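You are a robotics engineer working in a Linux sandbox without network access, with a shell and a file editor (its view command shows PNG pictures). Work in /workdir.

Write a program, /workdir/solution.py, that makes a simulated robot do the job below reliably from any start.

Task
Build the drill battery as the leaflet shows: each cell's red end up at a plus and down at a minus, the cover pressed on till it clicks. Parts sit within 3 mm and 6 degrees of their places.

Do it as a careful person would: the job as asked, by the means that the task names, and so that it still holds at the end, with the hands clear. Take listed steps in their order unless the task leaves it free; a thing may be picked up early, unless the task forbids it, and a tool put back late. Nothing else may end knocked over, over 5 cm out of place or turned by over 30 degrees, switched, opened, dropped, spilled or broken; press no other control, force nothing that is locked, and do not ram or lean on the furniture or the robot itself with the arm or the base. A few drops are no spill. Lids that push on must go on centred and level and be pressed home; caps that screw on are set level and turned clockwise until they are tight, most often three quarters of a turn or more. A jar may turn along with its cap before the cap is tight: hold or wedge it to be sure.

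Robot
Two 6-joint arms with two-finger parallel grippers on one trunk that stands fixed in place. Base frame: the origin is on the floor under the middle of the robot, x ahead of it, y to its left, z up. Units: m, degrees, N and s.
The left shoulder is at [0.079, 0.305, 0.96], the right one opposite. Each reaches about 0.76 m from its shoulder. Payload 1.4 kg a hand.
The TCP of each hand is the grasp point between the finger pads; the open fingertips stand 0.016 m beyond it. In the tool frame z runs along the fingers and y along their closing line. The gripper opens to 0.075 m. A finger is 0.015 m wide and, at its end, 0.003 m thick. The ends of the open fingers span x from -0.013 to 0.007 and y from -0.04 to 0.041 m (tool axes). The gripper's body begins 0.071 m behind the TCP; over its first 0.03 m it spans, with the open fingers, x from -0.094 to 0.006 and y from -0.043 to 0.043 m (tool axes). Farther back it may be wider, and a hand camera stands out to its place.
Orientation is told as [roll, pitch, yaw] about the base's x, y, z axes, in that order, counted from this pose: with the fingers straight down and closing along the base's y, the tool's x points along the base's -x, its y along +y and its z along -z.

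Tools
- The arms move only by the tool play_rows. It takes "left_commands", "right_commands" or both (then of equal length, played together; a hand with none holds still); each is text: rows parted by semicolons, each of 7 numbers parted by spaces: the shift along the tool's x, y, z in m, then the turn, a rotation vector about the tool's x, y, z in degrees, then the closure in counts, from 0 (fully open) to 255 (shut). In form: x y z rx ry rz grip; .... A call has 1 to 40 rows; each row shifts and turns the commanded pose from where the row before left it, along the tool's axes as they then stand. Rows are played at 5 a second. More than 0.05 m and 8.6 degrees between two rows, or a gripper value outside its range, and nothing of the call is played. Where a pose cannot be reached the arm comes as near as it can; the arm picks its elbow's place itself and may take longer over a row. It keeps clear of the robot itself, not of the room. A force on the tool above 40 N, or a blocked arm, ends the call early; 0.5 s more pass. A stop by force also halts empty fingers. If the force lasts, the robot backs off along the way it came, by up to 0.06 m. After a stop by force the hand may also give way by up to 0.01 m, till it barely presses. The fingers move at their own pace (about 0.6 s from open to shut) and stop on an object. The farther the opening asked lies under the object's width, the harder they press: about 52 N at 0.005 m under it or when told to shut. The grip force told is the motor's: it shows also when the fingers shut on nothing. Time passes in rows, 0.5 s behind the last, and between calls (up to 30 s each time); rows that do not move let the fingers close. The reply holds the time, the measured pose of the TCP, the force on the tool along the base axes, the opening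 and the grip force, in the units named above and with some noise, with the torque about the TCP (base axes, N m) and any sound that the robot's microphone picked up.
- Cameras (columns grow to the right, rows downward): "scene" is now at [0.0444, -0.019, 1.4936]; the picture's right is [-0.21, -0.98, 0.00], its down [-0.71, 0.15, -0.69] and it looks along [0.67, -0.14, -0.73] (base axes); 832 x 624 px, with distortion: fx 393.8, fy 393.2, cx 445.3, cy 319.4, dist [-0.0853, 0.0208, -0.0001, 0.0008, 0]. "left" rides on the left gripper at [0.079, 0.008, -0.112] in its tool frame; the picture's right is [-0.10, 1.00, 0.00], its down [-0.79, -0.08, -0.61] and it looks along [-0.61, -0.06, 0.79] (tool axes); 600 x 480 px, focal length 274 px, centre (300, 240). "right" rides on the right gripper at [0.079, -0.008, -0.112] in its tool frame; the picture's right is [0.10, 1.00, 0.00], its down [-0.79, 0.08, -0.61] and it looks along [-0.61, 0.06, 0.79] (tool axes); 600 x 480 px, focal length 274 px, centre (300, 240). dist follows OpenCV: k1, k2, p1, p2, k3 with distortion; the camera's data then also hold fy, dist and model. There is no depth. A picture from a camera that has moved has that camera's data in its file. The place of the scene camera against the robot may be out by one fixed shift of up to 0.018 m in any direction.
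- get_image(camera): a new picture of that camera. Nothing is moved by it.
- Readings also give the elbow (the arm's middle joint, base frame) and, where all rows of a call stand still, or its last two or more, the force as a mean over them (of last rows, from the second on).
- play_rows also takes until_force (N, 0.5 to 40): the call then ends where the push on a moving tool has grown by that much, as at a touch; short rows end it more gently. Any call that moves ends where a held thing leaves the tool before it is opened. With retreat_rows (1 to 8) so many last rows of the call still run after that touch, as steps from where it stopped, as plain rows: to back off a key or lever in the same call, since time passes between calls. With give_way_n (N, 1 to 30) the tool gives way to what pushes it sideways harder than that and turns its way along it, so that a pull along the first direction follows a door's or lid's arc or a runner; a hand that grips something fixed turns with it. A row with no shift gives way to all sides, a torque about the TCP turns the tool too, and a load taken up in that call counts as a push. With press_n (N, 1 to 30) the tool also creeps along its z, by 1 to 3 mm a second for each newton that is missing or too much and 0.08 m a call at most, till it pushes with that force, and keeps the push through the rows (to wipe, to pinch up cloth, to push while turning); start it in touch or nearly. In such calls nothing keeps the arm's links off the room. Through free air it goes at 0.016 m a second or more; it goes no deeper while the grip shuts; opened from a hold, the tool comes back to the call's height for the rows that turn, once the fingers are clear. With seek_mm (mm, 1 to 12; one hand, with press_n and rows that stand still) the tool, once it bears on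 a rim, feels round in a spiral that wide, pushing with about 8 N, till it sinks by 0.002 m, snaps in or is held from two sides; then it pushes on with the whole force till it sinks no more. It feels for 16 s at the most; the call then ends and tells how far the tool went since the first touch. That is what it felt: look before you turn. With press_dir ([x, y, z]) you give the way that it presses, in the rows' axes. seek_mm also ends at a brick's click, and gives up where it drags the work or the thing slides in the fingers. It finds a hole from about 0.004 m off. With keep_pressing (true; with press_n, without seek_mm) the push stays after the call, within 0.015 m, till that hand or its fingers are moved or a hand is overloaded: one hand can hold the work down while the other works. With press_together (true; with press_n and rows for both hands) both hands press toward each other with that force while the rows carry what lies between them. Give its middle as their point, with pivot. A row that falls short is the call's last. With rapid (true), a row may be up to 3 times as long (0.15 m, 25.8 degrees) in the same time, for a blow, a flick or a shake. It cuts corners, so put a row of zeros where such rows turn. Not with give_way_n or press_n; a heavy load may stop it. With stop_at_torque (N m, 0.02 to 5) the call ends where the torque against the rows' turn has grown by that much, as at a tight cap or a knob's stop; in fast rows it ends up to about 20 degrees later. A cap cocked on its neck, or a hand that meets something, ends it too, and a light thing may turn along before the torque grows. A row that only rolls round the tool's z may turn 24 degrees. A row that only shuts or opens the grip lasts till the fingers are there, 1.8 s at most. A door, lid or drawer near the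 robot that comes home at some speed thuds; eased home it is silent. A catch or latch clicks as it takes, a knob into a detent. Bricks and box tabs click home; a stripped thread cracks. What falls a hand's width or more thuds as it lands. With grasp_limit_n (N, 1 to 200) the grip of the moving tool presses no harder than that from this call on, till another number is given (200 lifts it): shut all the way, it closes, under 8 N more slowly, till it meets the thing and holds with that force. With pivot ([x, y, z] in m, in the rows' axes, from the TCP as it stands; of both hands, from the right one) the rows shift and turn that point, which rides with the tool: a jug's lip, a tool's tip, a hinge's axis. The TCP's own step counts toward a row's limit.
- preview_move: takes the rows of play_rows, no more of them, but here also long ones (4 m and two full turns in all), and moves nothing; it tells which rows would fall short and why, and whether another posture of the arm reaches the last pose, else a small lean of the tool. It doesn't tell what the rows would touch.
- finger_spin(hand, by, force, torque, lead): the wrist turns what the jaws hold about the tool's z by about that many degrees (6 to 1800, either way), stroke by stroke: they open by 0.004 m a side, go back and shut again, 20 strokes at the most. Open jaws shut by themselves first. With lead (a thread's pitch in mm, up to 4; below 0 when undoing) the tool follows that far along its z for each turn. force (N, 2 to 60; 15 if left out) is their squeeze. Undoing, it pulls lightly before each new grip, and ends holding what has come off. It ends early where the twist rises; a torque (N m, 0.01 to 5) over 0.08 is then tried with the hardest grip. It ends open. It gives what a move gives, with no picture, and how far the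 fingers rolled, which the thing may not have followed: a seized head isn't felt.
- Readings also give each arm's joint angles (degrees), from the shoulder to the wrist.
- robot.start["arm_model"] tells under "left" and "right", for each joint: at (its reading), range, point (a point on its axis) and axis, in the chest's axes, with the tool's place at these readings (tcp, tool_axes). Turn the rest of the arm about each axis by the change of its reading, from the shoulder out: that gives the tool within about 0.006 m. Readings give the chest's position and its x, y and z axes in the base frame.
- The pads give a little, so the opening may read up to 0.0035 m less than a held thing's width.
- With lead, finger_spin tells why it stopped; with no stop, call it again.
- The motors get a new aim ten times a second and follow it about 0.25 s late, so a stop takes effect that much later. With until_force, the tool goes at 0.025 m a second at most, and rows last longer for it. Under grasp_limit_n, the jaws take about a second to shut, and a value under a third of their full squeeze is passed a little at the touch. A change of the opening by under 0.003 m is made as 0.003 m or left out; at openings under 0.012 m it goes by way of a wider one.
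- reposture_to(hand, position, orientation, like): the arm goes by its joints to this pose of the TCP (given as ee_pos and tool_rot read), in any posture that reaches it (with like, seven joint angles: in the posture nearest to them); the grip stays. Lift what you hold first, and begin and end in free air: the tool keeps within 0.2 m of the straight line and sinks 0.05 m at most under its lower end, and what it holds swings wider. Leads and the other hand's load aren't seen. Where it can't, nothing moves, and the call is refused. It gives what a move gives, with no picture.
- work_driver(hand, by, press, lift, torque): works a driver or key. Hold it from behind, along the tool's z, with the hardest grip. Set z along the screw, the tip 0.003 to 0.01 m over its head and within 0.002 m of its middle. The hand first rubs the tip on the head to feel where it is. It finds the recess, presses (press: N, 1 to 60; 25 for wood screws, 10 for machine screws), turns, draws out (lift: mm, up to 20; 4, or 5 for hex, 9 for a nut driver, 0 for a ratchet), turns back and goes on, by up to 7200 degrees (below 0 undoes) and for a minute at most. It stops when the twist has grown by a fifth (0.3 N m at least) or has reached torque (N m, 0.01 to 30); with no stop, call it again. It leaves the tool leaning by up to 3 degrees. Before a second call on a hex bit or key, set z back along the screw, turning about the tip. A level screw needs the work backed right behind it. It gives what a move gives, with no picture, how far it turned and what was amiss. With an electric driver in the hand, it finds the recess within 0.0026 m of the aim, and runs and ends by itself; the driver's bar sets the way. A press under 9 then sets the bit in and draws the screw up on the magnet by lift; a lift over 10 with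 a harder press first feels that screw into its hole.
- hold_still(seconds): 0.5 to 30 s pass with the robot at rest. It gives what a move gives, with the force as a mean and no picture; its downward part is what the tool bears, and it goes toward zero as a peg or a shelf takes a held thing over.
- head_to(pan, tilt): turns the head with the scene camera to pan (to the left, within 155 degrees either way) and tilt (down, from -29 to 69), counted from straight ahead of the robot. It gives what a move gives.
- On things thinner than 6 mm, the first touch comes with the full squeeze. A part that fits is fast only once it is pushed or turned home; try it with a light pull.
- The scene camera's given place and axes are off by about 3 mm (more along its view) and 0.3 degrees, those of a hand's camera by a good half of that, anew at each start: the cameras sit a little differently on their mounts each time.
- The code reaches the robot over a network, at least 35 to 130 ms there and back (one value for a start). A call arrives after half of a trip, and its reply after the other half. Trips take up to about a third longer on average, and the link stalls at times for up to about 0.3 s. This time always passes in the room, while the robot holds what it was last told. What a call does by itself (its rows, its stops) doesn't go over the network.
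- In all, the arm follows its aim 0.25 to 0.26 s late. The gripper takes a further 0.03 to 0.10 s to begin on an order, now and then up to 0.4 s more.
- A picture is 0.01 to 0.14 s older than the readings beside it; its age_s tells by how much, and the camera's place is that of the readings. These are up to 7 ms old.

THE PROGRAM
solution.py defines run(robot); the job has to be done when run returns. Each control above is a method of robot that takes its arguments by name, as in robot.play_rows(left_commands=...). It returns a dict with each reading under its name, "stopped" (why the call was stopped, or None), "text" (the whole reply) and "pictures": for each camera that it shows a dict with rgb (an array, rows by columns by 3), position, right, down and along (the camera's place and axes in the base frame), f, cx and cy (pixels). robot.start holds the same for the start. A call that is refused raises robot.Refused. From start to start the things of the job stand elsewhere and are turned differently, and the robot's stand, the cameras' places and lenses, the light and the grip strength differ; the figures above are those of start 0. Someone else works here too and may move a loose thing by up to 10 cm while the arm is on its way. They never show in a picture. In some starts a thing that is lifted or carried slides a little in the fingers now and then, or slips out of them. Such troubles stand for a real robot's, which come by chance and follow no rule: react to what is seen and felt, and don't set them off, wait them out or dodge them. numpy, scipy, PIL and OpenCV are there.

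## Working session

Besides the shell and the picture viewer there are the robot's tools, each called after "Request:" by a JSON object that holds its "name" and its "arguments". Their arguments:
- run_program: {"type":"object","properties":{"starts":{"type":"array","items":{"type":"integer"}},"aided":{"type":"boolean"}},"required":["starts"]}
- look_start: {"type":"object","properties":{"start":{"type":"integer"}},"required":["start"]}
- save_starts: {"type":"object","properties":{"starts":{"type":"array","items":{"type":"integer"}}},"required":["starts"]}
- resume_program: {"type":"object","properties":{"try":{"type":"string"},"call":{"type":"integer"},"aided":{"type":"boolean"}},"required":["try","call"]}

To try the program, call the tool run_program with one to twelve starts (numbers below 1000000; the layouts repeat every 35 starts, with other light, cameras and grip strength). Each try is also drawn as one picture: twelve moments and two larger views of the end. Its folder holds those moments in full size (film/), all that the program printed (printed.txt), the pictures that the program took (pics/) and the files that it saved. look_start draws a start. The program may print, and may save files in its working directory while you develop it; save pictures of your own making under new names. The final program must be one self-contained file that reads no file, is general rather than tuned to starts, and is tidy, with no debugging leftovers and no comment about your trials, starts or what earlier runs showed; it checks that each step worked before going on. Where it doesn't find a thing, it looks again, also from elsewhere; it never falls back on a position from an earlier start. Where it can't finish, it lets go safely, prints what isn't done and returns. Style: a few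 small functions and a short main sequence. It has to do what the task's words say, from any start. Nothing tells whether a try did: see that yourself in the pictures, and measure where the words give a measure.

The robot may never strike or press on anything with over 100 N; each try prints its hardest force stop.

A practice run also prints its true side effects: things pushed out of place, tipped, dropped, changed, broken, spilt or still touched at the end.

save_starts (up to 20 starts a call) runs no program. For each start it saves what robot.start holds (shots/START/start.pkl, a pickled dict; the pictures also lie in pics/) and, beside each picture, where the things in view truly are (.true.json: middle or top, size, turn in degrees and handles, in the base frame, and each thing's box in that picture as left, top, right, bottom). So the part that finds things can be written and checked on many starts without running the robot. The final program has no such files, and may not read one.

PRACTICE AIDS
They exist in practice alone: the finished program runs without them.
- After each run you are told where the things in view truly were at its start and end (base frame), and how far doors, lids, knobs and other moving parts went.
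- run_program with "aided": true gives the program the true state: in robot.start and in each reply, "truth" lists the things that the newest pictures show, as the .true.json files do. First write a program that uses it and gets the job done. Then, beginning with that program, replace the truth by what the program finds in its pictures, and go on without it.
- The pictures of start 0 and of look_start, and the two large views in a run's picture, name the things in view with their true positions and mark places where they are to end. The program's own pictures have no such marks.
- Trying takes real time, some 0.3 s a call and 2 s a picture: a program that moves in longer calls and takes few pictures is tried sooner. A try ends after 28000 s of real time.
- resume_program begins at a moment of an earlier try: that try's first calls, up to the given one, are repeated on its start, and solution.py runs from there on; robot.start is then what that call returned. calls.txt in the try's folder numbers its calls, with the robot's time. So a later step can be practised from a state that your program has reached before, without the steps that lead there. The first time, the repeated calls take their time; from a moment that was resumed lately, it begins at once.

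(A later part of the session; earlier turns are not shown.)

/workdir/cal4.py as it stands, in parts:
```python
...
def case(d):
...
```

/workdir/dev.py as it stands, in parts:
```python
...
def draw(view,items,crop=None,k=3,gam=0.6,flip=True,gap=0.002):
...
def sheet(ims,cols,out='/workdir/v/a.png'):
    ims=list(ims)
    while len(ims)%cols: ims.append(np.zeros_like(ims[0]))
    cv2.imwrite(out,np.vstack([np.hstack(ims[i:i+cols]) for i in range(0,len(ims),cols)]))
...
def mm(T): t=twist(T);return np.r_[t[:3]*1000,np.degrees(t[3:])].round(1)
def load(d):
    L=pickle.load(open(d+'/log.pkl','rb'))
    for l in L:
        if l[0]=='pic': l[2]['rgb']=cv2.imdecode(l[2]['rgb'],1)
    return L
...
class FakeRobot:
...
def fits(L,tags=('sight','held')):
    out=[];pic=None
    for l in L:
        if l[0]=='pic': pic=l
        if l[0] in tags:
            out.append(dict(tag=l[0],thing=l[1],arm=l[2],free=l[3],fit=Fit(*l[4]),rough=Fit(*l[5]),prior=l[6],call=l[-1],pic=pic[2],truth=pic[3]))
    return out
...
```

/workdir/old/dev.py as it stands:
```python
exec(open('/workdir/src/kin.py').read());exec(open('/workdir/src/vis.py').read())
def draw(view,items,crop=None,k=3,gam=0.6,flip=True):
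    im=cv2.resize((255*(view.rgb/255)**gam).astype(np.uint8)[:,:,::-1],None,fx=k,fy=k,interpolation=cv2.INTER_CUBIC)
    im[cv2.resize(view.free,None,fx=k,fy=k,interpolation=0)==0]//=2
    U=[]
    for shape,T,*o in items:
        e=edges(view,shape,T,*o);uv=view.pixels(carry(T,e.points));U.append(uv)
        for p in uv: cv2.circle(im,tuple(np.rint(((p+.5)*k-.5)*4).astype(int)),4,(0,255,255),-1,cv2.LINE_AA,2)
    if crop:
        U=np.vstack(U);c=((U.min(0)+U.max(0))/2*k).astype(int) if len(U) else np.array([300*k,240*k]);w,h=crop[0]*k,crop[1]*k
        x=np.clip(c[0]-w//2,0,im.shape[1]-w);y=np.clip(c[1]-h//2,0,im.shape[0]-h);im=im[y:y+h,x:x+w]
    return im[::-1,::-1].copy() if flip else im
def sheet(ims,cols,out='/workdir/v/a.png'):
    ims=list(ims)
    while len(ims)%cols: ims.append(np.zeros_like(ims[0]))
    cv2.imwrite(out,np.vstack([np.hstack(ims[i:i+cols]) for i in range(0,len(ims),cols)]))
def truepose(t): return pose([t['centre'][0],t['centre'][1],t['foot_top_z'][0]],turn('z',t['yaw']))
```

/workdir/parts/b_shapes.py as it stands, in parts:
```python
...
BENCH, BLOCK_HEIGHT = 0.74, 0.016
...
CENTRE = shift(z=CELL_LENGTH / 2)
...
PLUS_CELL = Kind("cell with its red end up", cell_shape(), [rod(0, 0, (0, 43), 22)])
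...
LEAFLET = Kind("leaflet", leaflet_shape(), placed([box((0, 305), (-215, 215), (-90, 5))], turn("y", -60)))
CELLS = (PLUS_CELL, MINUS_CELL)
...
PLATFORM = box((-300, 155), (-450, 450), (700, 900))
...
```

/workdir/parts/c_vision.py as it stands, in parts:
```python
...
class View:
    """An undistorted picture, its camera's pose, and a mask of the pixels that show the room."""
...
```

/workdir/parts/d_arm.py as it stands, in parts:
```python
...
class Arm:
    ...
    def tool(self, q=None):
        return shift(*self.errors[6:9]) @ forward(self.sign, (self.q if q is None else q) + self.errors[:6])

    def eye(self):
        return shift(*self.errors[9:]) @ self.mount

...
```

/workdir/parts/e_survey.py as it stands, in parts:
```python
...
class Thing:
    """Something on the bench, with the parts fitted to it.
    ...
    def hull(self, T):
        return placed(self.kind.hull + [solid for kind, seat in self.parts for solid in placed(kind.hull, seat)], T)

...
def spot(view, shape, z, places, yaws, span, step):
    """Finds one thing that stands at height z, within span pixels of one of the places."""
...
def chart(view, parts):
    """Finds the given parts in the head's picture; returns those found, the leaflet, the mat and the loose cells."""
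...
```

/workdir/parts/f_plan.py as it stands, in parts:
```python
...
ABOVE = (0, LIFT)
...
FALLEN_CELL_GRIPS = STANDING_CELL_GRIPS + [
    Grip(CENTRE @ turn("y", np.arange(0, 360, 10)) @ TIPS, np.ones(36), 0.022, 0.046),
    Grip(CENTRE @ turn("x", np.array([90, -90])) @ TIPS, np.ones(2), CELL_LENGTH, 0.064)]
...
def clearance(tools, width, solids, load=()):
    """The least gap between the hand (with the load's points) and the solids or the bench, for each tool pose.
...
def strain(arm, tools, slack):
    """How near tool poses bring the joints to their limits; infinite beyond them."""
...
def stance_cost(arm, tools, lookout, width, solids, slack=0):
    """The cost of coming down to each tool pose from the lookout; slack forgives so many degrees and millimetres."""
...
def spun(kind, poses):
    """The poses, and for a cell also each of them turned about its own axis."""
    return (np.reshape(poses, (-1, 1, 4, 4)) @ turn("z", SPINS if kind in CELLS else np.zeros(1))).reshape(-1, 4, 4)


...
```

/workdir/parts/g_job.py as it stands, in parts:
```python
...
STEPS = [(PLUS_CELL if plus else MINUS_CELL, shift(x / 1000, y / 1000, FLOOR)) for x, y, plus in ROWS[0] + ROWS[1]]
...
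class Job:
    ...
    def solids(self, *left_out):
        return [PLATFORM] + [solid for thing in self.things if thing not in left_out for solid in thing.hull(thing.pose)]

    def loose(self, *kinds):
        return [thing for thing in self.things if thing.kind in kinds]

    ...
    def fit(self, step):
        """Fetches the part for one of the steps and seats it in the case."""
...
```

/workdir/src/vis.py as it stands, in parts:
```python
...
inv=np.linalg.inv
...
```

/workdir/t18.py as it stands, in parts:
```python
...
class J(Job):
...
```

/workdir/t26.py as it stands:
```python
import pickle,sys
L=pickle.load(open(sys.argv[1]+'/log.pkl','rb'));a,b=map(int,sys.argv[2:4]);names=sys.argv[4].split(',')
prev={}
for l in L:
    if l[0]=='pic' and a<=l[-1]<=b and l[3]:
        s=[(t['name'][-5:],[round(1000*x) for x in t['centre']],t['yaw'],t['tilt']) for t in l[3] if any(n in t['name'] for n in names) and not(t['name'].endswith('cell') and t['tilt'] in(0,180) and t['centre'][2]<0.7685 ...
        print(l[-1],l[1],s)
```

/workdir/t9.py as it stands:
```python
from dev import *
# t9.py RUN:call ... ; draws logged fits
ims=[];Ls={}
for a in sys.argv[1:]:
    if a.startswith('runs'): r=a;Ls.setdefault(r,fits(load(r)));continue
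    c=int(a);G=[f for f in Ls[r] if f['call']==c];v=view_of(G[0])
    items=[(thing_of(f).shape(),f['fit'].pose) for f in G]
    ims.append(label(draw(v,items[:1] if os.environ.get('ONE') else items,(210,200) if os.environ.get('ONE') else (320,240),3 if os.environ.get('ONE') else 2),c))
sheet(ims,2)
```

View /workdir/v/a.png

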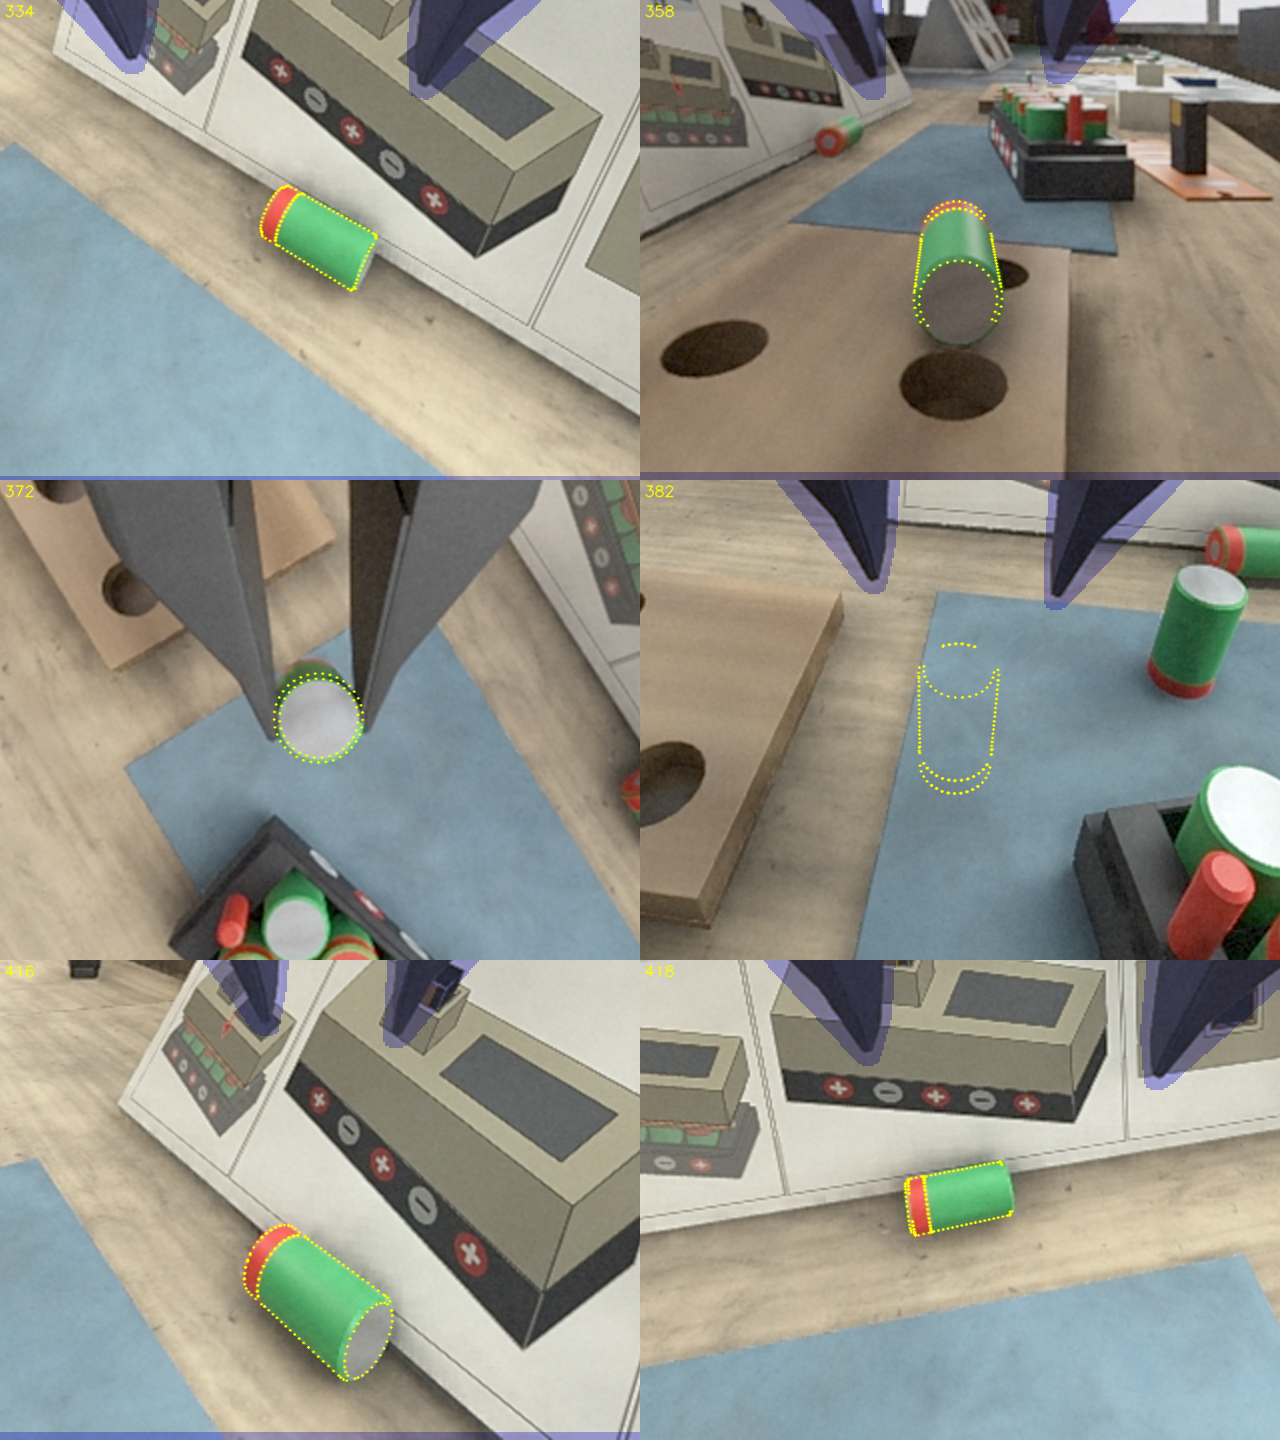

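```bash
cd /workdir && d=runs/025_start49; awk -F'[][ ]' '$2>=497 && $2<=592' $d/notes.txt | grep -E "take|SETBACK|grasp|width|reach|TEXT" | cut -c1-170 | head -70; python t26.py $d 500 600 cell | cut -c1-70 | uniq -f2; python t9.py $d 514 553 590 565
```

```text
[501 1345] == take cell with its red end up right cost 8.9 0.022 tilt 135 [ 511.8 -134.   785.   155.9  -90.     0. ] [ 464.8 -189.3  754.2  -70.3   68.6   70.3]
[509 1402] == take cell with its red end up right cost 12.3 0.022 tilt 90 [ 522.  -151.9  750.7  -87.1   25.6   31.9] [ 463.7 -146.3  754.2   68.3   69.9  -68.3]
[515 1422] reach [ -3.3 -23.6  -1.3   4.1   0.1   0.9]
[515 1422] SETBACK the fingers do not get down to the cell with its red end up
[520 1434] == take cell with its red end up right cost 8.9 0.022 tilt 135 [ 513.2 -137.3  785.   155.9  -90.     0. ] [ 462.8 -188.2  754.2  -70.2   68.7   70.2]
[538 1532] SETBACK the cell with its red end up cannot be fetched
[543 1541] == take cell with its red end up right cost 9.0 0.022 tilt 135 [ 515.6 -131.2  785.   155.9  -90.     0. ] [ 466.3 -188.3  754.2  -70.2   68.7   70.2]
[546 1571] == take cell with its red end up right cost 13.1 0.022 tilt 90 [ 521.8 -148.2  751.5  -87.9   28.4   27.3] [395.2  12.3 754.2  45.8  81.3 -45.8]
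[551 1589] reach [-1.5 -4.   1.7  1.  -0.2 -0.3]
[554 1592] grasp [-1.4 -2.6  0.3  0.8  0.3  0.3]
[555 1593] width 0.0
[556 1594] SETBACK the fingers missed the cell with its red end up
[561 1606] == take cell with its red end up right cost 5.2 0.022 tilt 130 [ 530.  -131.5  785.    46.6  173.9   -0. ] [ 465.8 -215.4  754.2  -68.4  -69.9  -68.4]
[578 1697] SETBACK the cell with its red end up cannot be fetched
[583 1707] == take cell with its red end up right cost 5.1 0.022 tilt 130 [ 529.3 -132.8  785.    46.6  173.9   -0. ] [ 462.3 -146.   754.2   62.4  -79.8   81. ]
[586 1731] == take cell with its red end up right cost 12.6 0.022 tilt 90 [ 538.4 -143.9  751.3  -33.4 -107.4 -107.6] [392.5  11.8 754.2  91.5 -51.7  91.5]
[591 1749] reach [ 6.  23.4 -0.6 -3.8  1.   1.4]
[591 1749] SETBACK the fingers do not get down to the cell with its red end up
501 scene [(' cell', [519, -132, 751], -177.0, 90), ('block', [398, -4
504 right [(' cell', [519, -132, 751], -177.0, 90), ('block', [405, 13
507 right [(' cell', [519, -132, 751], -177.0, 90), ('block', [398, -4
512 right [(' cell', [519, -132, 751], -177.0, 90), ('block', [405, 13
520 scene [(' cell', [522, -129, 751], -180.0, 90), ('block', [398, -4
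523 right [(' cell', [522, -129, 751], -180.0, 90), ('block', [405, 13
526 right [(' cell', [522, -129, 751], -180.0, 90), ('block', [398, -4
546 right [(' cell', [522, -129, 751], -180.0, 90), ('block', [405, 13
548 right [(' cell', [522, -129, 751], -180.0, 90), ('block', [398, -4
561 scene [(' cell', [538, -126, 751], 180.0, 90), ('block', [398, -40
564 right [(' cell', [538, -126, 751], 180.0, 90), ('block', [405, 130
566 right [(' cell', [538, -126, 751], 180.0, 90), ('block', [398, -40
586 right [(' cell', [538, -126, 751], 180.0, 90), ('block', [405, 130
588 right [(' cell', [538, -126, 751], 180.0, 90), ('block', [398, -40
590 right [(' cell', [538, -126, 751], 180.0, 90), ('block', [405, 130
596 scene [(' cell', [541, -122, 751], 180.0, 90), ('block', [398, -40
599 right [(' cell', [541, -122, 751], 180.0, 90), ('block', [405, 130Traceback (most recent call last):
  File "/workdir/t9.py", line 6, in <module>
    c=int(a);G=[f for f in Ls[r] if f['call']==c];v=view_of(G[0])
                                                            ~^^^
IndexError: list index out of range
```

View /workdir/v/a.png

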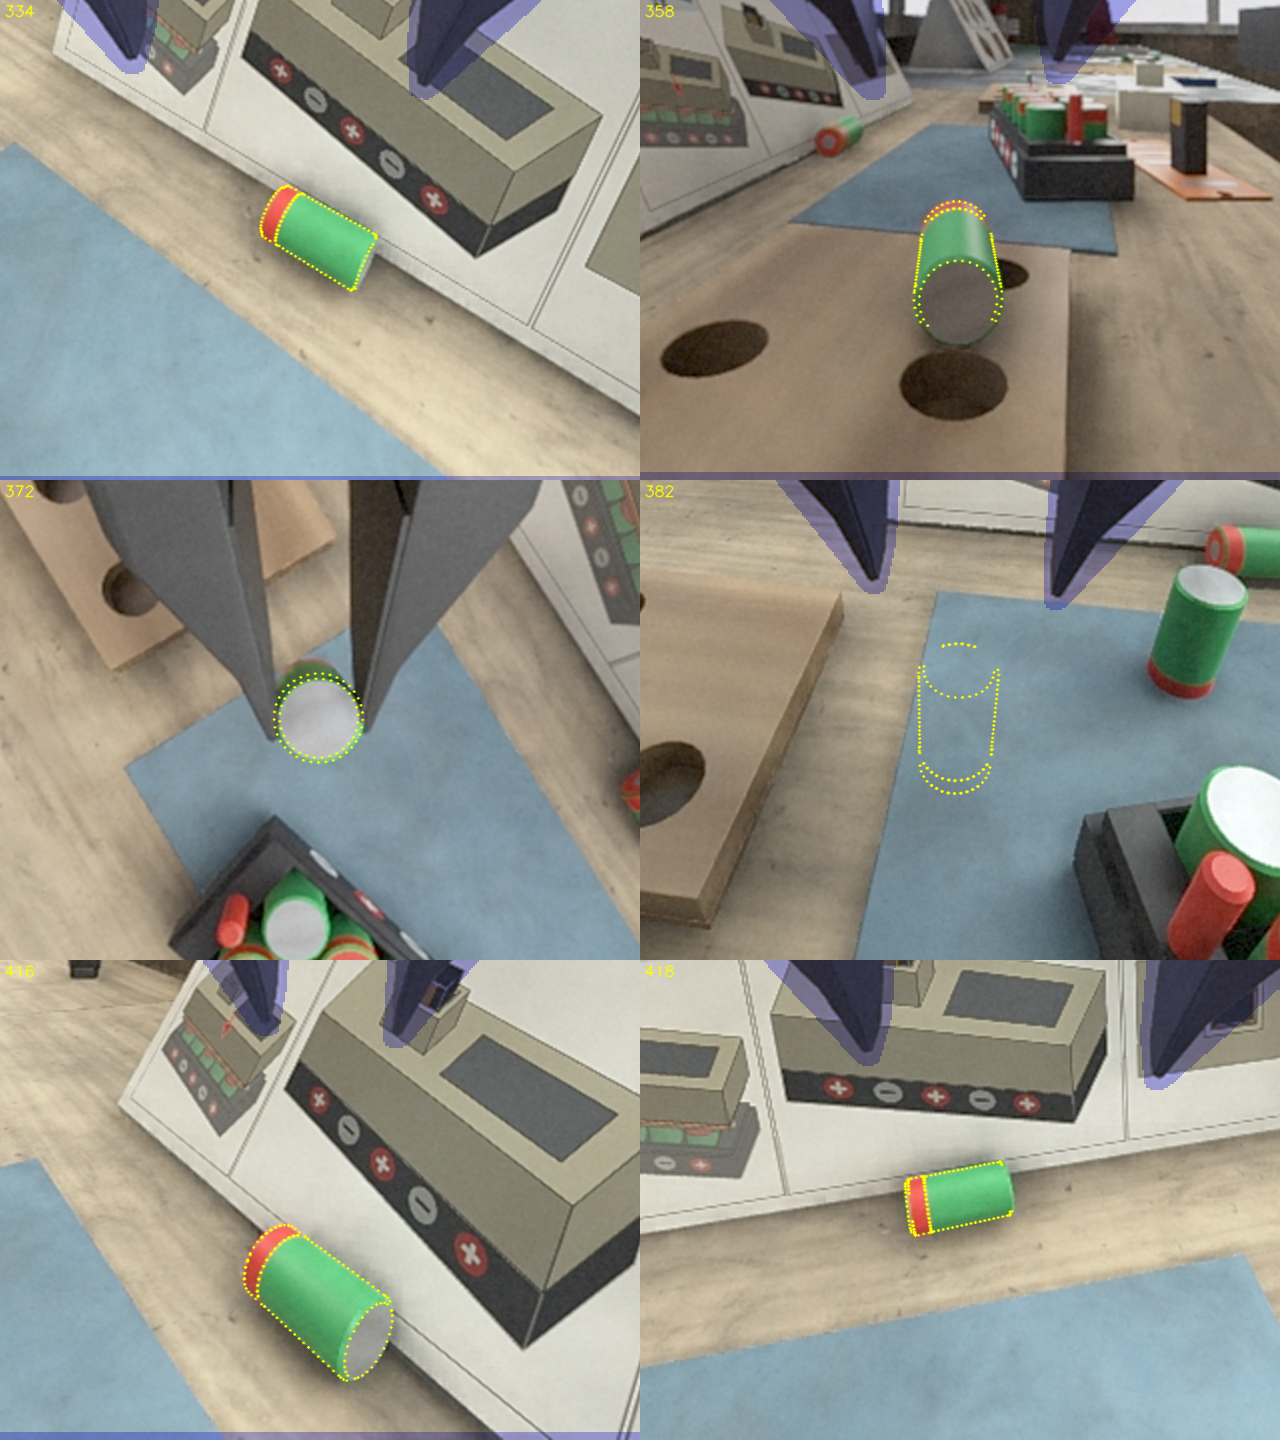

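```bash
cd /workdir && cat > t57.py <<'E'
from t18 import *
L=load('runs/025_start49');F=fits(L)
f=[x for x in F if x['call']==418][-1];job=J(FakeRobot())
arm=job.arms[1];arm.errors=f['arm']['errors'];arm.mount=f['arm']['mount']
T=arm.tool(f['arm']['q'])@arm.eye()@f['fit'].pose;print(mm(T@CENTRE),T[:3,2])
pic=[l for l in L if l[0]=='pic' and l[1]=='scene' and l[-1]==390][0]
job.case.parts=STEPS[:9];job.things=chart(View(pic[2]),[job.case,job.board,job.cover])
job.things=[t for t in job.things if t.kind not in CELLS];print([(t.kind.name,mm(t.pose)) for t in job.things])
c=Thing(PLUS_CELL,T);g=FALLEN_CELL_GRIPS[2];S=job.solids()
tools=spun(PLUS_CELL,T)[:,None]@g.grasps
for s in range(24):
  for k in range(2):
    t=tools[s,k]
    if t[2,2]<-0.5: print(s,k,t[:3,2].round(2),[round(float(strain(a,t,0)),1) for a in job.arms],[round(1000*float(clearance(t[None],g.opening,[so])[0])) for so in [PLATFORM]+job.loose(LEAFLET)[0].hull(job.loose(LEAFLET)[0].pose)],round(1000*float(clearance(t[None],g.opening,S)[0])),[float(stance_cost(a,t[None],ABOVE,g.opening,S)[0].round(1)) for a in job.arms])
job.things.append(c)
try: job.fit(9)
except Setback as e: print(e)
E
python t57.py
```

```text
[ 522.  -129.7  747.3  -37.1  107.8  108.8] [-0.0518  0.9986 -0.0068]
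[('case', array([ 367.2, -117.4,  743. ,    0. ,    0. ,  -73.7])), ('link board', array([ 284.1, -146.2,  740. ,    0. ,    0. ,  -72.8])), ('cover', array([ 275.7, -351.8,  740. ,   -0. ,   -0. ,  -93.5])), ('leaflet', array([ 531. , -160.2,  740. ,    0. ,    0. ,    0.9])), ('mat', array([ 405.9, -113.7,  740. ,    0. ,    0. ,    1.4])), ('cell block', array([ 399.5, -406.7,  740. ,    0. ,    0. ,    2. ])), ('cell block', array([401.6, 132.4, 740. ,   0. ,   0. ,  -0.4]))]
0 0 [ 0.57  0.02 -0.82] [inf, 0.0] [1, -6] -8 [inf, inf]
1 0 [ 0.34  0.01 -0.94] [inf, 0.0] [1, -6] -6 [inf, inf]
2 0 [ 0.09 -0.   -1.  ] [inf, 0.3] [1, -28] -28 [inf, inf]
3 0 [-0.17 -0.02 -0.98] [inf, inf] [1, -44] -44 [inf, inf]
4 0 [-0.42 -0.03 -0.91] [inf, inf] [1, -76] -76 [inf, inf]
5 0 [-0.64 -0.04 -0.77] [inf, inf] [0, -84] -84 [inf, inf]
6 0 [-0.82 -0.05 -0.57] [inf, inf] [-5, -53] -53 [inf, inf]
11 1 [ 0.77  0.04 -0.64] [inf, inf] [-3, -4] -38 [inf, inf]
12 1 [ 0.57  0.02 -0.82] [inf, inf] [0, -5] -11 [inf, inf]
13 1 [ 0.34  0.01 -0.94] [inf, inf] [1, -3] -3 [inf, inf]
14 1 [ 0.09 -0.   -1.  ] [inf, inf] [1, -8] -8 [inf, inf]
15 1 [-0.17 -0.02 -0.98] [inf, inf] [1, -45] -45 [inf, inf]
16 1 [-0.42 -0.03 -0.91] [inf, inf] [1, -51] -51 [inf, inf]
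17 1 [-0.64 -0.04 -0.77] [inf, inf] [1, -59] -59 [inf, inf]
18 1 [-0.82 -0.05 -0.57] [inf, inf] [-2, -88] -88 [inf, inf]
23 0 [ 0.77  0.04 -0.64] [0.5, 0.0] [1, -4] -27 [inf, inf]
unreachable
```

```bash
cd /workdir && cat > t58.py <<'E'
from dev import *
import re
out=[]
for r in sorted(glob.glob('runs/02[035]_*')):
    L=pickle.load(open(r+'/log.pkl','rb'));tr=None
    for l in L:
        if l[0]=='pic' and l[3]:
            for t in l[3]:
                if t['name']=='leaflet' and abs(t['centre'][1])<0.3: tr=t
    seen=set()
    for l in L:
        if l[0]=='pic' and l[1]=='scene':
            k=(round(l[2]['along'][1],1),round(l[2]['along'][2],1))
            if k in seen: continue
            seen.add(k);p=dict(l[2]);p['rgb']=cv2.imdecode(p['rgb'],1);out.append((r,l[-1],k,p,tr))
    print(r,tr and (tr['centre'],tr['yaw'],tr['size'],tr['tilt']),len(seen))
pickle.dump(out,open('v/leaf.pkl','wb'))
E
python t58.py; cat > t59.py <<'E'
from dev import *
D=pickle.load(open('v/leaf.pkl','rb'));ims=[]
for r,c,k,p,tr in D:
    if not r.startswith('runs/025'): continue
    view=View(p);places = product(np.arange(0.45, 0.8, 0.06), (-0.14, 0, 0.14))
    f=spot(view, LEAFLET.shape, BENCH, places, [0], 60, 4)
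    print(r,c,k,round(f.score,2),mm(f.pose))
    if r.endswith('49'): ims.append(draw(view,[(LEAFLET.shape,inv(view.pose)@f.pose)],(320,260),2,flip=False,gap=0.006))
sheet(ims,2)
E
python t59.py
```

```text
runs/020_start10 ([0.78, 0.056, 0.873], -91.0, [0.42, 0.193, 0.265], 0) 2
runs/020_start11 ([0.784, -0.015, 0.873], -90.0, [0.42, 0.193, 0.265], 0) 4
runs/020_start17 ([0.779, 0.093, 0.873], -90.0, [0.42, 0.193, 0.265], 0) 2
runs/020_start18 ([0.626, -0.037, 0.873], -91.0, [0.42, 0.193, 0.265], 0) 4
runs/020_start3 ([0.784, -0.065, 0.873], -90.0, [0.42, 0.193, 0.265], 0) 4
runs/020_start9 ([0.726, -0.011, 0.873], -90.0, [0.42, 0.193, 0.265], 0) 2
runs/023_start1 ([0.72, -0.056, 0.873], -94.0, [0.42, 0.193, 0.265], 0) 4
runs/023_start11 ([0.784, -0.015, 0.873], -90.0, [0.42, 0.193, 0.265], 0) 4
runs/023_start13 ([0.722, 0.087, 0.873], -91.0, [0.42, 0.193, 0.265], 0) 4
runs/023_start18 ([0.626, -0.037, 0.873], -92.0, [0.42, 0.193, 0.265], 0) 4
runs/023_start19 ([0.72, -0.152, 0.873], -90.0, [0.42, 0.193, 0.265], 0) 4
runs/023_start6 ([0.729, 0.047, 0.873], -91.0, [0.42, 0.193, 0.265], 0) 4
runs/025_start40 ([0.634, -0.115, 0.873], -90.0, [0.42, 0.193, 0.265], 0) 4
runs/025_start44 ([0.726, -0.011, 0.873], -90.0, [0.42, 0.193, 0.265], 0) 4
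runs/025_start49 ([0.646, -0.16, 0.873], -90.0, [0.42, 0.193, 0.265], 0) 4
runs/025_start50 ([0.621, 0.016, 0.873], -86.0, [0.42, 0.193, 0.265], 0) 4
runs/025_start51 ([0.734, 0.035, 0.873], -90.0, [0.42, 0.193, 0.265], 0) 4
runs/025_start53 ([0.626, -0.037, 0.873], -91.0, [0.42, 0.193, 0.265], 0) 4
runs/025_start40 4 (np.float64(0.0), np.float64(-0.8)) 0.59 [ 535.3 -116.7  740.     0.     0.    -0.3]
runs/025_start40 32 (np.float64(-0.2), np.float64(-0.8)) 0.57 [ 532.5 -114.4  740.     0.     0.     0.2]
runs/025_start40 99 (np.float64(0.2), np.float64(-0.8)) 0.58 [ 531.5 -116.5  740.     0.     0.    -0.1]
runs/025_start40 101 (np.float64(0.0), np.float64(-0.9)) 0.57 [ 533.8 -116.4  740.     0.     0.    -0.2]
runs/025_start44 4 (np.float64(-0.0), np.float64(-0.8)) 0.59 [627.2 -12.3 740.    0.    0.   -0.6]
runs/025_start44 35 (np.float64(-0.2), np.float64(-0.8)) 0.56 [627.6 -15.8 740.    0.    0.   -0.5]
runs/025_start44 76 (np.float64(0.2), np.float64(-0.8)) 0.57 [628.6 -16.3 740.    0.    0.    1.9]
runs/025_start44 89 (np.float64(0.0), np.float64(-0.9)) 0.57 [626.8 -15.3 740.    0.    0.   -0.7]
runs/025_start49 4 (np.float64(0.0), np.float64(-0.8)) 0.54 [ 529.9 -159.7  740.     0.     0.     0.3]
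runs/025_start49 32 (np.float64(-0.2), np.float64(-0.8)) 0.54 [ 526.2 -161.7  740.     0.     0.     2.9]
runs/025_start49 48 (np.float64(0.2), np.float64(-0.8)) 0.52 [ 529.9 -162.9  740.     0.     0.     2.8]
runs/025_start49 50 (np.float64(0.0), np.float64(-0.9)) 0.53 [ 529.2 -157.4  740.     0.     0.     0.3]
runs/025_start50 4 (np.float64(0.0), np.float64(-0.8)) 0.56 [537.    7.6 740.    0.    0.    3.4]
runs/025_start50 88 (np.float64(-0.2), np.float64(-0.8)) 0.55 [534.1   7.2 740.    0.    0.    3.6]
runs/025_start50 90 (np.float64(0.2), np.float64(-0.8)) 0.58 [539.3   5.  740.    0.    0.    3. ]
runs/025_start50 92 (np.float64(0.0), np.float64(-0.9)) 0.56 [539.3   7.3 740.    0.    0.    3.4]
runs/025_start51 4 (np.float64(-0.0), np.float64(-0.8)) 0.58 [650.3  27.5 740.    0.    0.    1.1]
runs/025_start51 36 (np.float64(-0.2), np.float64(-0.8)) 0.57 [650.1  31.8 740.    0.    0.   -1.2]
runs/025_start51 160 (np.float64(0.2), np.float64(-0.8)) 0.57 [648.3  27.  740.    0.    0.    1.1]
runs/025_start51 205 (np.float64(-0.0), np.float64(-0.9)) 0.57 [654.6  26.  740.    0.    0.    0.9]
runs/025_start53 4 (np.float64(0.0), np.float64(-0.8)) 0.57 [530.2 -28.6 740.    0.    0.   -1.7]
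runs/025_start53 36 (np.float64(-0.2), np.float64(-0.8)) 0.56 [532.7 -30.9 740.    0.    0.   -1.4]
runs/025_start53 52 (np.float64(0.2), np.float64(-0.8)) 0.56 [529.5 -29.5 740.    0.    0.   -2. ]
runs/025_start53 93 (np.float64(0.0), np.float64(-0.9)) 0.55 [529.8 -27.8 740.    0.    0.   -1.6]
```

View /workdir/v/a.png

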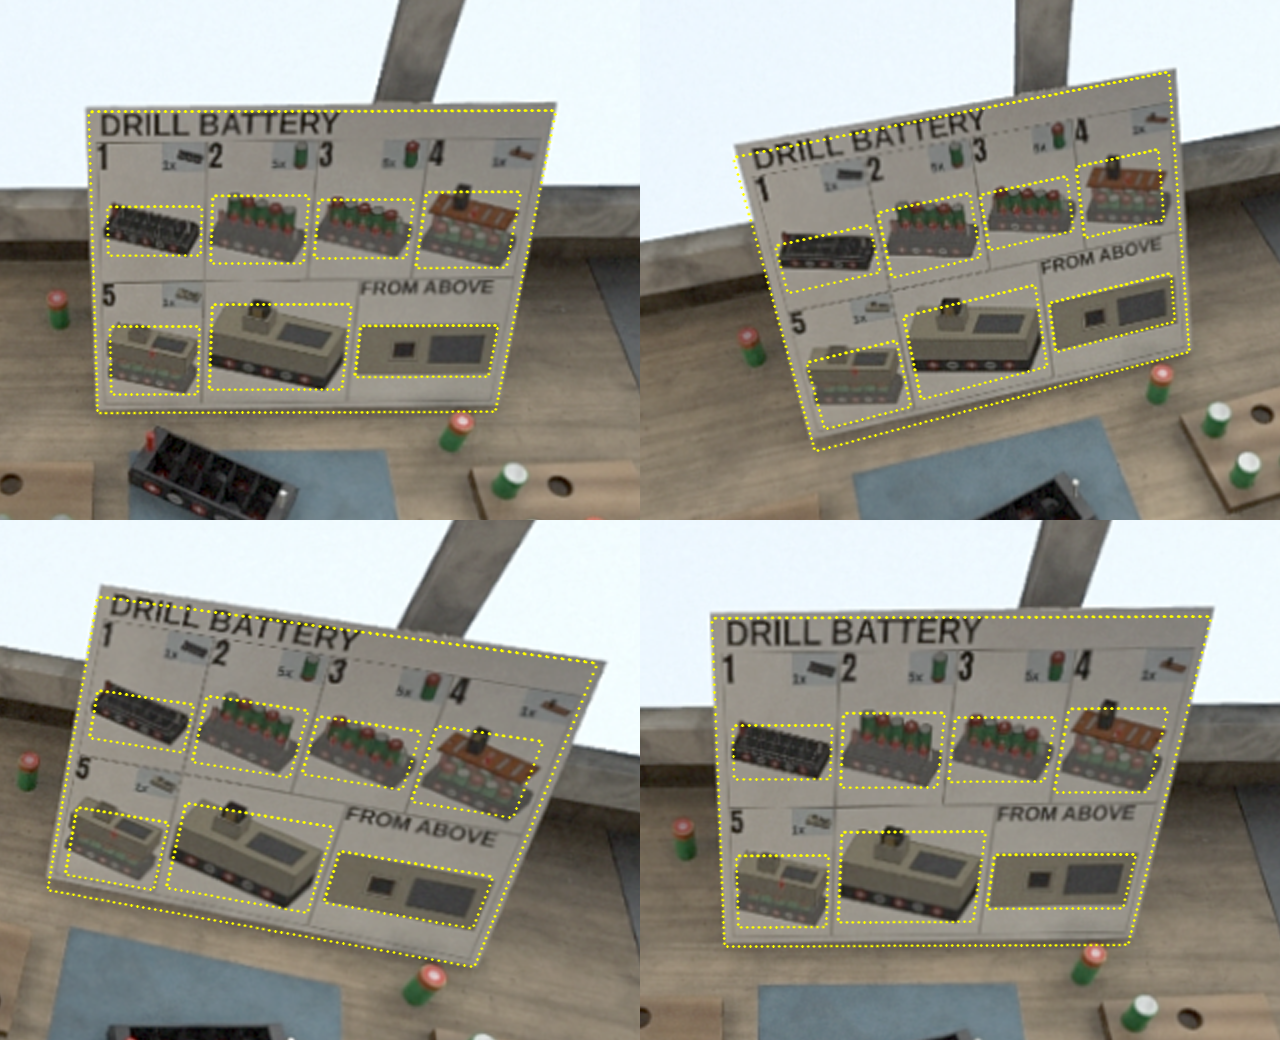

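```bash
cd /workdir && d=runs/025_start40; awk -F'[][ ]' '$2>=138 && $2<=166' $d/notes.txt | grep -E "take|SETBACK|sight (d down|end up)|admit|inspect|width|free" | cut -c1-170 | head -30; python t26.py $d 140 180 cell | cut -c1-170 | uniq -f2; echo; d=runs/025_start50; awk -F'[][ ]' '$2>=296 && $2<=322' $d/notes.txt | grep -vE "rough|travel" | cut -c1-150 | head -30; python t26.py $d 271 322 cell | cut -c1-200 | uniq -f2; python t9.py runs/025_start40 140 217 runs/025_start50 271 309
```

```text
[140 368] inspect d down [0.29 0.35 0.15 0.1 ]
[140 368] free 0.79 against 0.30, lean 179
[140 368] sight d down 0.79 [  -9.2   35.7   28.9  -78.2 -161.6    0.8]
[140 368] admit cell with its red end down [401.3 -19.2 787.4  78.4 162.1   0. ] 0.002852380985850328
[140 368] free 0.58 against 0.14, lean 75
[140 368] sight d down 0.58 [ 13.7  13.8  20.2  48.5 -57.7   0.8]
[140 368] admit cell with its red end down [421.5 -94.9 778.7  48.5 -57.7   0.8] 0.08953099011346653
[140 368] free 0.44 against 0.36, lean 9
[140 368] sight d down 0.36 [ 18.9  17.  -20.1  -0.    0.   -0. ]
[140 368] admit cell with its red end down [471.   45.  738.4   0.    0.   -0. ] 0.005084366451809446
[148 400] free 0.67 against 0.54, lean 172
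[148 400] sight d down 0.67 [ 32.2   1.7  18.3 167.4  51.6  10. ]
[148 400] admit cell with its red end down [ 418.7 -349.1  776.8  171.9   53.4    0. ] 0.012612130036012222
[148 400] == take cell with its red end down right cost 1.6 0.022 tilt 20 [421.5 -94.9 778.7  13.7 -77.4  51.5] [ 341.9 -225.   743.     0.     0.   -60.1]
[150 412] free 0.46 against 0.46, lean 57
[150 412] sight d down 0.46 [-1.  -0.9 -0.4  0.4  1.1  0. ]
[152 416] free 0.50 against 0.47, lean 73
[152 416] sight d down 0.47 [ 1.  -0.9  0.8 -0.7 -2.  -0. ]
[155 421] width 0.0211
[163 437] == take cell with its red end down right cost 0.7 0.022 tilt 5 [ 478.  -306.2  742.     0.     0.   -15. ] [411.5 -42.9 762.6   0.2  -0.1 -63.9]
[165 441] sight d down 0.71 [-1.3  2.8 -1.2 -0.  -0.   0. ]
140 right [(' cell', [405, -22, 769], 13.0, 0), (' cell', [472, 37, 751], -42.0, 90), (' cell', [412, -56, 784], 114.0, 108), (' cell', [409, -110, 784], 139.0, 104), ('b
144 left [(' cell', [405, -22, 769], 13.0, 0), (' cell', [472, 37, 751], -42.0, 90), (' cell', [412, -56, 784], 114.0, 108), (' cell', [409, -110, 784], 139.0, 104), ('bl
148 right [(' cell', [405, -22, 769], 13.0, 0), (' cell', [472, 37, 751], -42.0, 90), (' cell', [412, -56, 784], 114.0, 108), (' cell', [409, -110, 784], 139.0, 104), ('b
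157 right [(' cell', [405, -22, 769], 13.0, 0), (' cell', [472, 37, 751], -42.0, 90), (' cell', [412, -56, 784], 114.0, 108), (' cell', [409, -111, 843], 141.0, 104), ('b
159 right [(' cell', [405, -22, 769], 13.0, 0), (' cell', [472, 37, 751], -42.0, 90), (' cell', [412, -56, 784], 114.0, 108), (' cell', [349, -225, 824], 44.0, 179), ('bl
165 right [(' cell', [405, -22, 769], 13.0, 0), (' cell', [472, 37, 751], -42.0, 90), (' cell', [412, -56, 784], 114.0, 108), ('block', [444, -352, 748], -99.0, 0)]
171 right [(' cell', [405, -22, 769], 13.0, 0), (' cell', [472, 37, 751], -42.0, 90), (' cell', [412, -56, 784], 114.0, 108), (' cell', [480, -303, 824], 81.0, 179), ('bl
173 right [(' cell', [405, -22, 769], 13.0, 0), (' cell', [472, 37, 751], -42.0, 90), (' cell', [412, -56, 784], 114.0, 108), (' cell', [415, -49, 834], 33.0, 178), ('blo
175 right [(' cell', [405, -22, 769], 13.0, 0), (' cell', [472, 37, 751], -42.0, 90), (' cell', [412, -56, 784], 114.0, 108), (' cell', [415, -41, 819], 33.0, 178), ('blo

[297 655] held end up 0.67 [ 0.1 -0.1 -0.1 -0.2  0.2 -0. ]
[297 655] sight case 0.63 [-0.  -0.1 -0.8  0.2  0.   0. ]
[299 660] held end up 0.63 [-0.   0.  -0.   0.   0.1 -0. ]
[299 660] sight case 0.63 [-0.3  0.  -0.7  0.  -0.  -0. ]
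[299 660] aim [-1.5 -1.7 12.  -0.7  0.1  0.4]
[307 668] held end up 0.64 [ 0.  -0.1 -0.1 -0.   0.1 -0. ]
[307 668] sight case 0.62 [-1.   2.5 -0.2  0.  -0.  -0.4]
[307 668] aim [-3.7  2.8 10.4 -2.  -0.7  3.8]
[315 678] held end up 0.67 [ 0.  0.  0.  0. -0.  0.]
[315 678] sight case 0.63 [ 0.  -0.7  0.5  0.  -0.   0.3]
[315 678] aim [-3.4 10.7  8.7 -1.6  0.6  2. ]
[322 686] SETBACK the cell with its red end up cannot be lined up
271 left [(' cell', [418, 61, 791], 29.0, 67), ('block', [406, 231, 748], -90.0, 0)]
280 left [(' cell', [418, 61, 791], 29.0, 67), (' cell', [426, 108, 825], -135.0, 1), ('block', [406, 231, 748], -90.0, 0)]
283 left [(' cell', [418, 61, 791], 29.0, 67), (' cell', [347, 9, 821], -1.0, 1), ('block', [406, 231, 748], -90.0, 0)]
289 left [(' cell', [418, 61, 791], 29.0, 67), ('block', [406, 231, 748], -90.0, 0)]
295 left [(' cell', [418, 61, 791], 29.0, 67), (' cell', [343, 15, 823], -1.0, 1), ('block', [406, 231, 748], -90.0, 0)]
297 left [(' cell', [418, 61, 791], 29.0, 67), (' cell', [419, 59, 838], 4.0, 0), ('block', [406, 231, 748], -90.0, 0)]
299 left [(' cell', [418, 61, 790], 19.0, 70), (' cell', [419, 60, 828], 4.0, 1), ('block', [406, 231, 748], -90.0, 0)]
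307 left [(' cell', [419, 61, 790], 15.0, 70), (' cell', [398, 44, 769], 45.0, 179), (' cell', [425, 61, 826], 7.0, 2), ('block', [406, 231, 748], -90.0, 0)]
315 left [(' cell', [419, 60, 790], 6.0, 70), (' cell', [398, 43, 769], 45.0, 176), (' cell', [432, 57, 825], 5.0, 1), ('block', [406, 231, 748], -90.0, 0)]Traceback (most recent call last):
  File "/workdir/t9.py", line 6, in <module>
    c=int(a);G=[f for f in Ls[r] if f['call']==c];v=view_of(G[0])
                                                            ~^^^
IndexError: list index out of range
```

```bash
cd /workdir && awk -F'[][ ]' '$2>=271 && $2<=272' runs/025_start50/notes.txt | cut -c1-150; ONE=1 python t9.py runs/025_start40 140 217 runs/025_start50 271 297 && cp v/a.png v/b.png; python t27.py 2>&1 | tail -1; cat t27.py
```

```text
[271 588] rough 0.66
[271 588] sight case 0.57 [-1.1  0.6 -0.8  0.   0.  -0.6]
[271 588] rough 0.70
[271 588] sight case 0.55 [ 0.  0. -0. -0. -0. -0.]
[271 588] inspect end up [0.18 0.32 0.37 0.03]
[271 588] free 0.80 against 0.14, lean 6
[271 588] sight end up 0.80 [-31.4 -11.  -15.2  -1.6  -5.3   0.1]
[271 588] admit cell with its red end up [397.4  60.4 743.1   0.    0.    0.2] 0.003504647202009688
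[271 588] free 0.52 against 0.54, lean 9
[271 588] sight end up 0.54 [  9.6   6.8 -16.    0.   -0.    0. ]
[271 588] admit cell with its red end up [437.  105.5 742.5   0.    0.   -0. ] 0.02830206041543629
[271 588] free 0.53 against 0.54, lean 8
[271 588] sight end up 0.54 [ -4.7 -12.1 -15.9   0.   -0.   -0. ]
[271 588] admit cell with its red end up [437.  105.5 742.6   0.    0.   -0. ] 7.712560607360302e-05
[271 588] == take cell with its red end up left cost 8.4 0.022 tilt 15 [437.  105.5 742.5   0.    0.   90. ] [ 360.5    8.   743.    -0.    -0.  -135.
[271 588] travel left arch 0 gap 0.035 [ 17.  28. 103.  43.  76. 104.]
ValueError: need at least one array to concatenate
from dev import *
ims=[]
for a in sys.argv[1:]:
    if a.startswith('runs'): L=load(a);continue
    c,*xy=a.split(',');l=[l for l in L if l[0]=='pic' and l[-1]==int(c)][0];v=View(l[2])
    im=(255*(v.rgb/255)**0.7).astype(np.uint8)[:,:,::-1]
    if l[1]=='scene':
        u,w=v.pixels(carry(inv(v.pose),[(int(xy[0])/1e3,int(xy[1])/1e3,0.76)]))[0].astype(int)
        im=cv2.resize(im[w-40:w+40,u-53:u+53],(426,320),interpolation=cv2.INTER_CUBIC)
    else: im=cv2.resize(im[80:400,87:513][::-1,::-1],(426,320))
    ims.append(label(im.copy(),a))
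sheet(ims,3)
```

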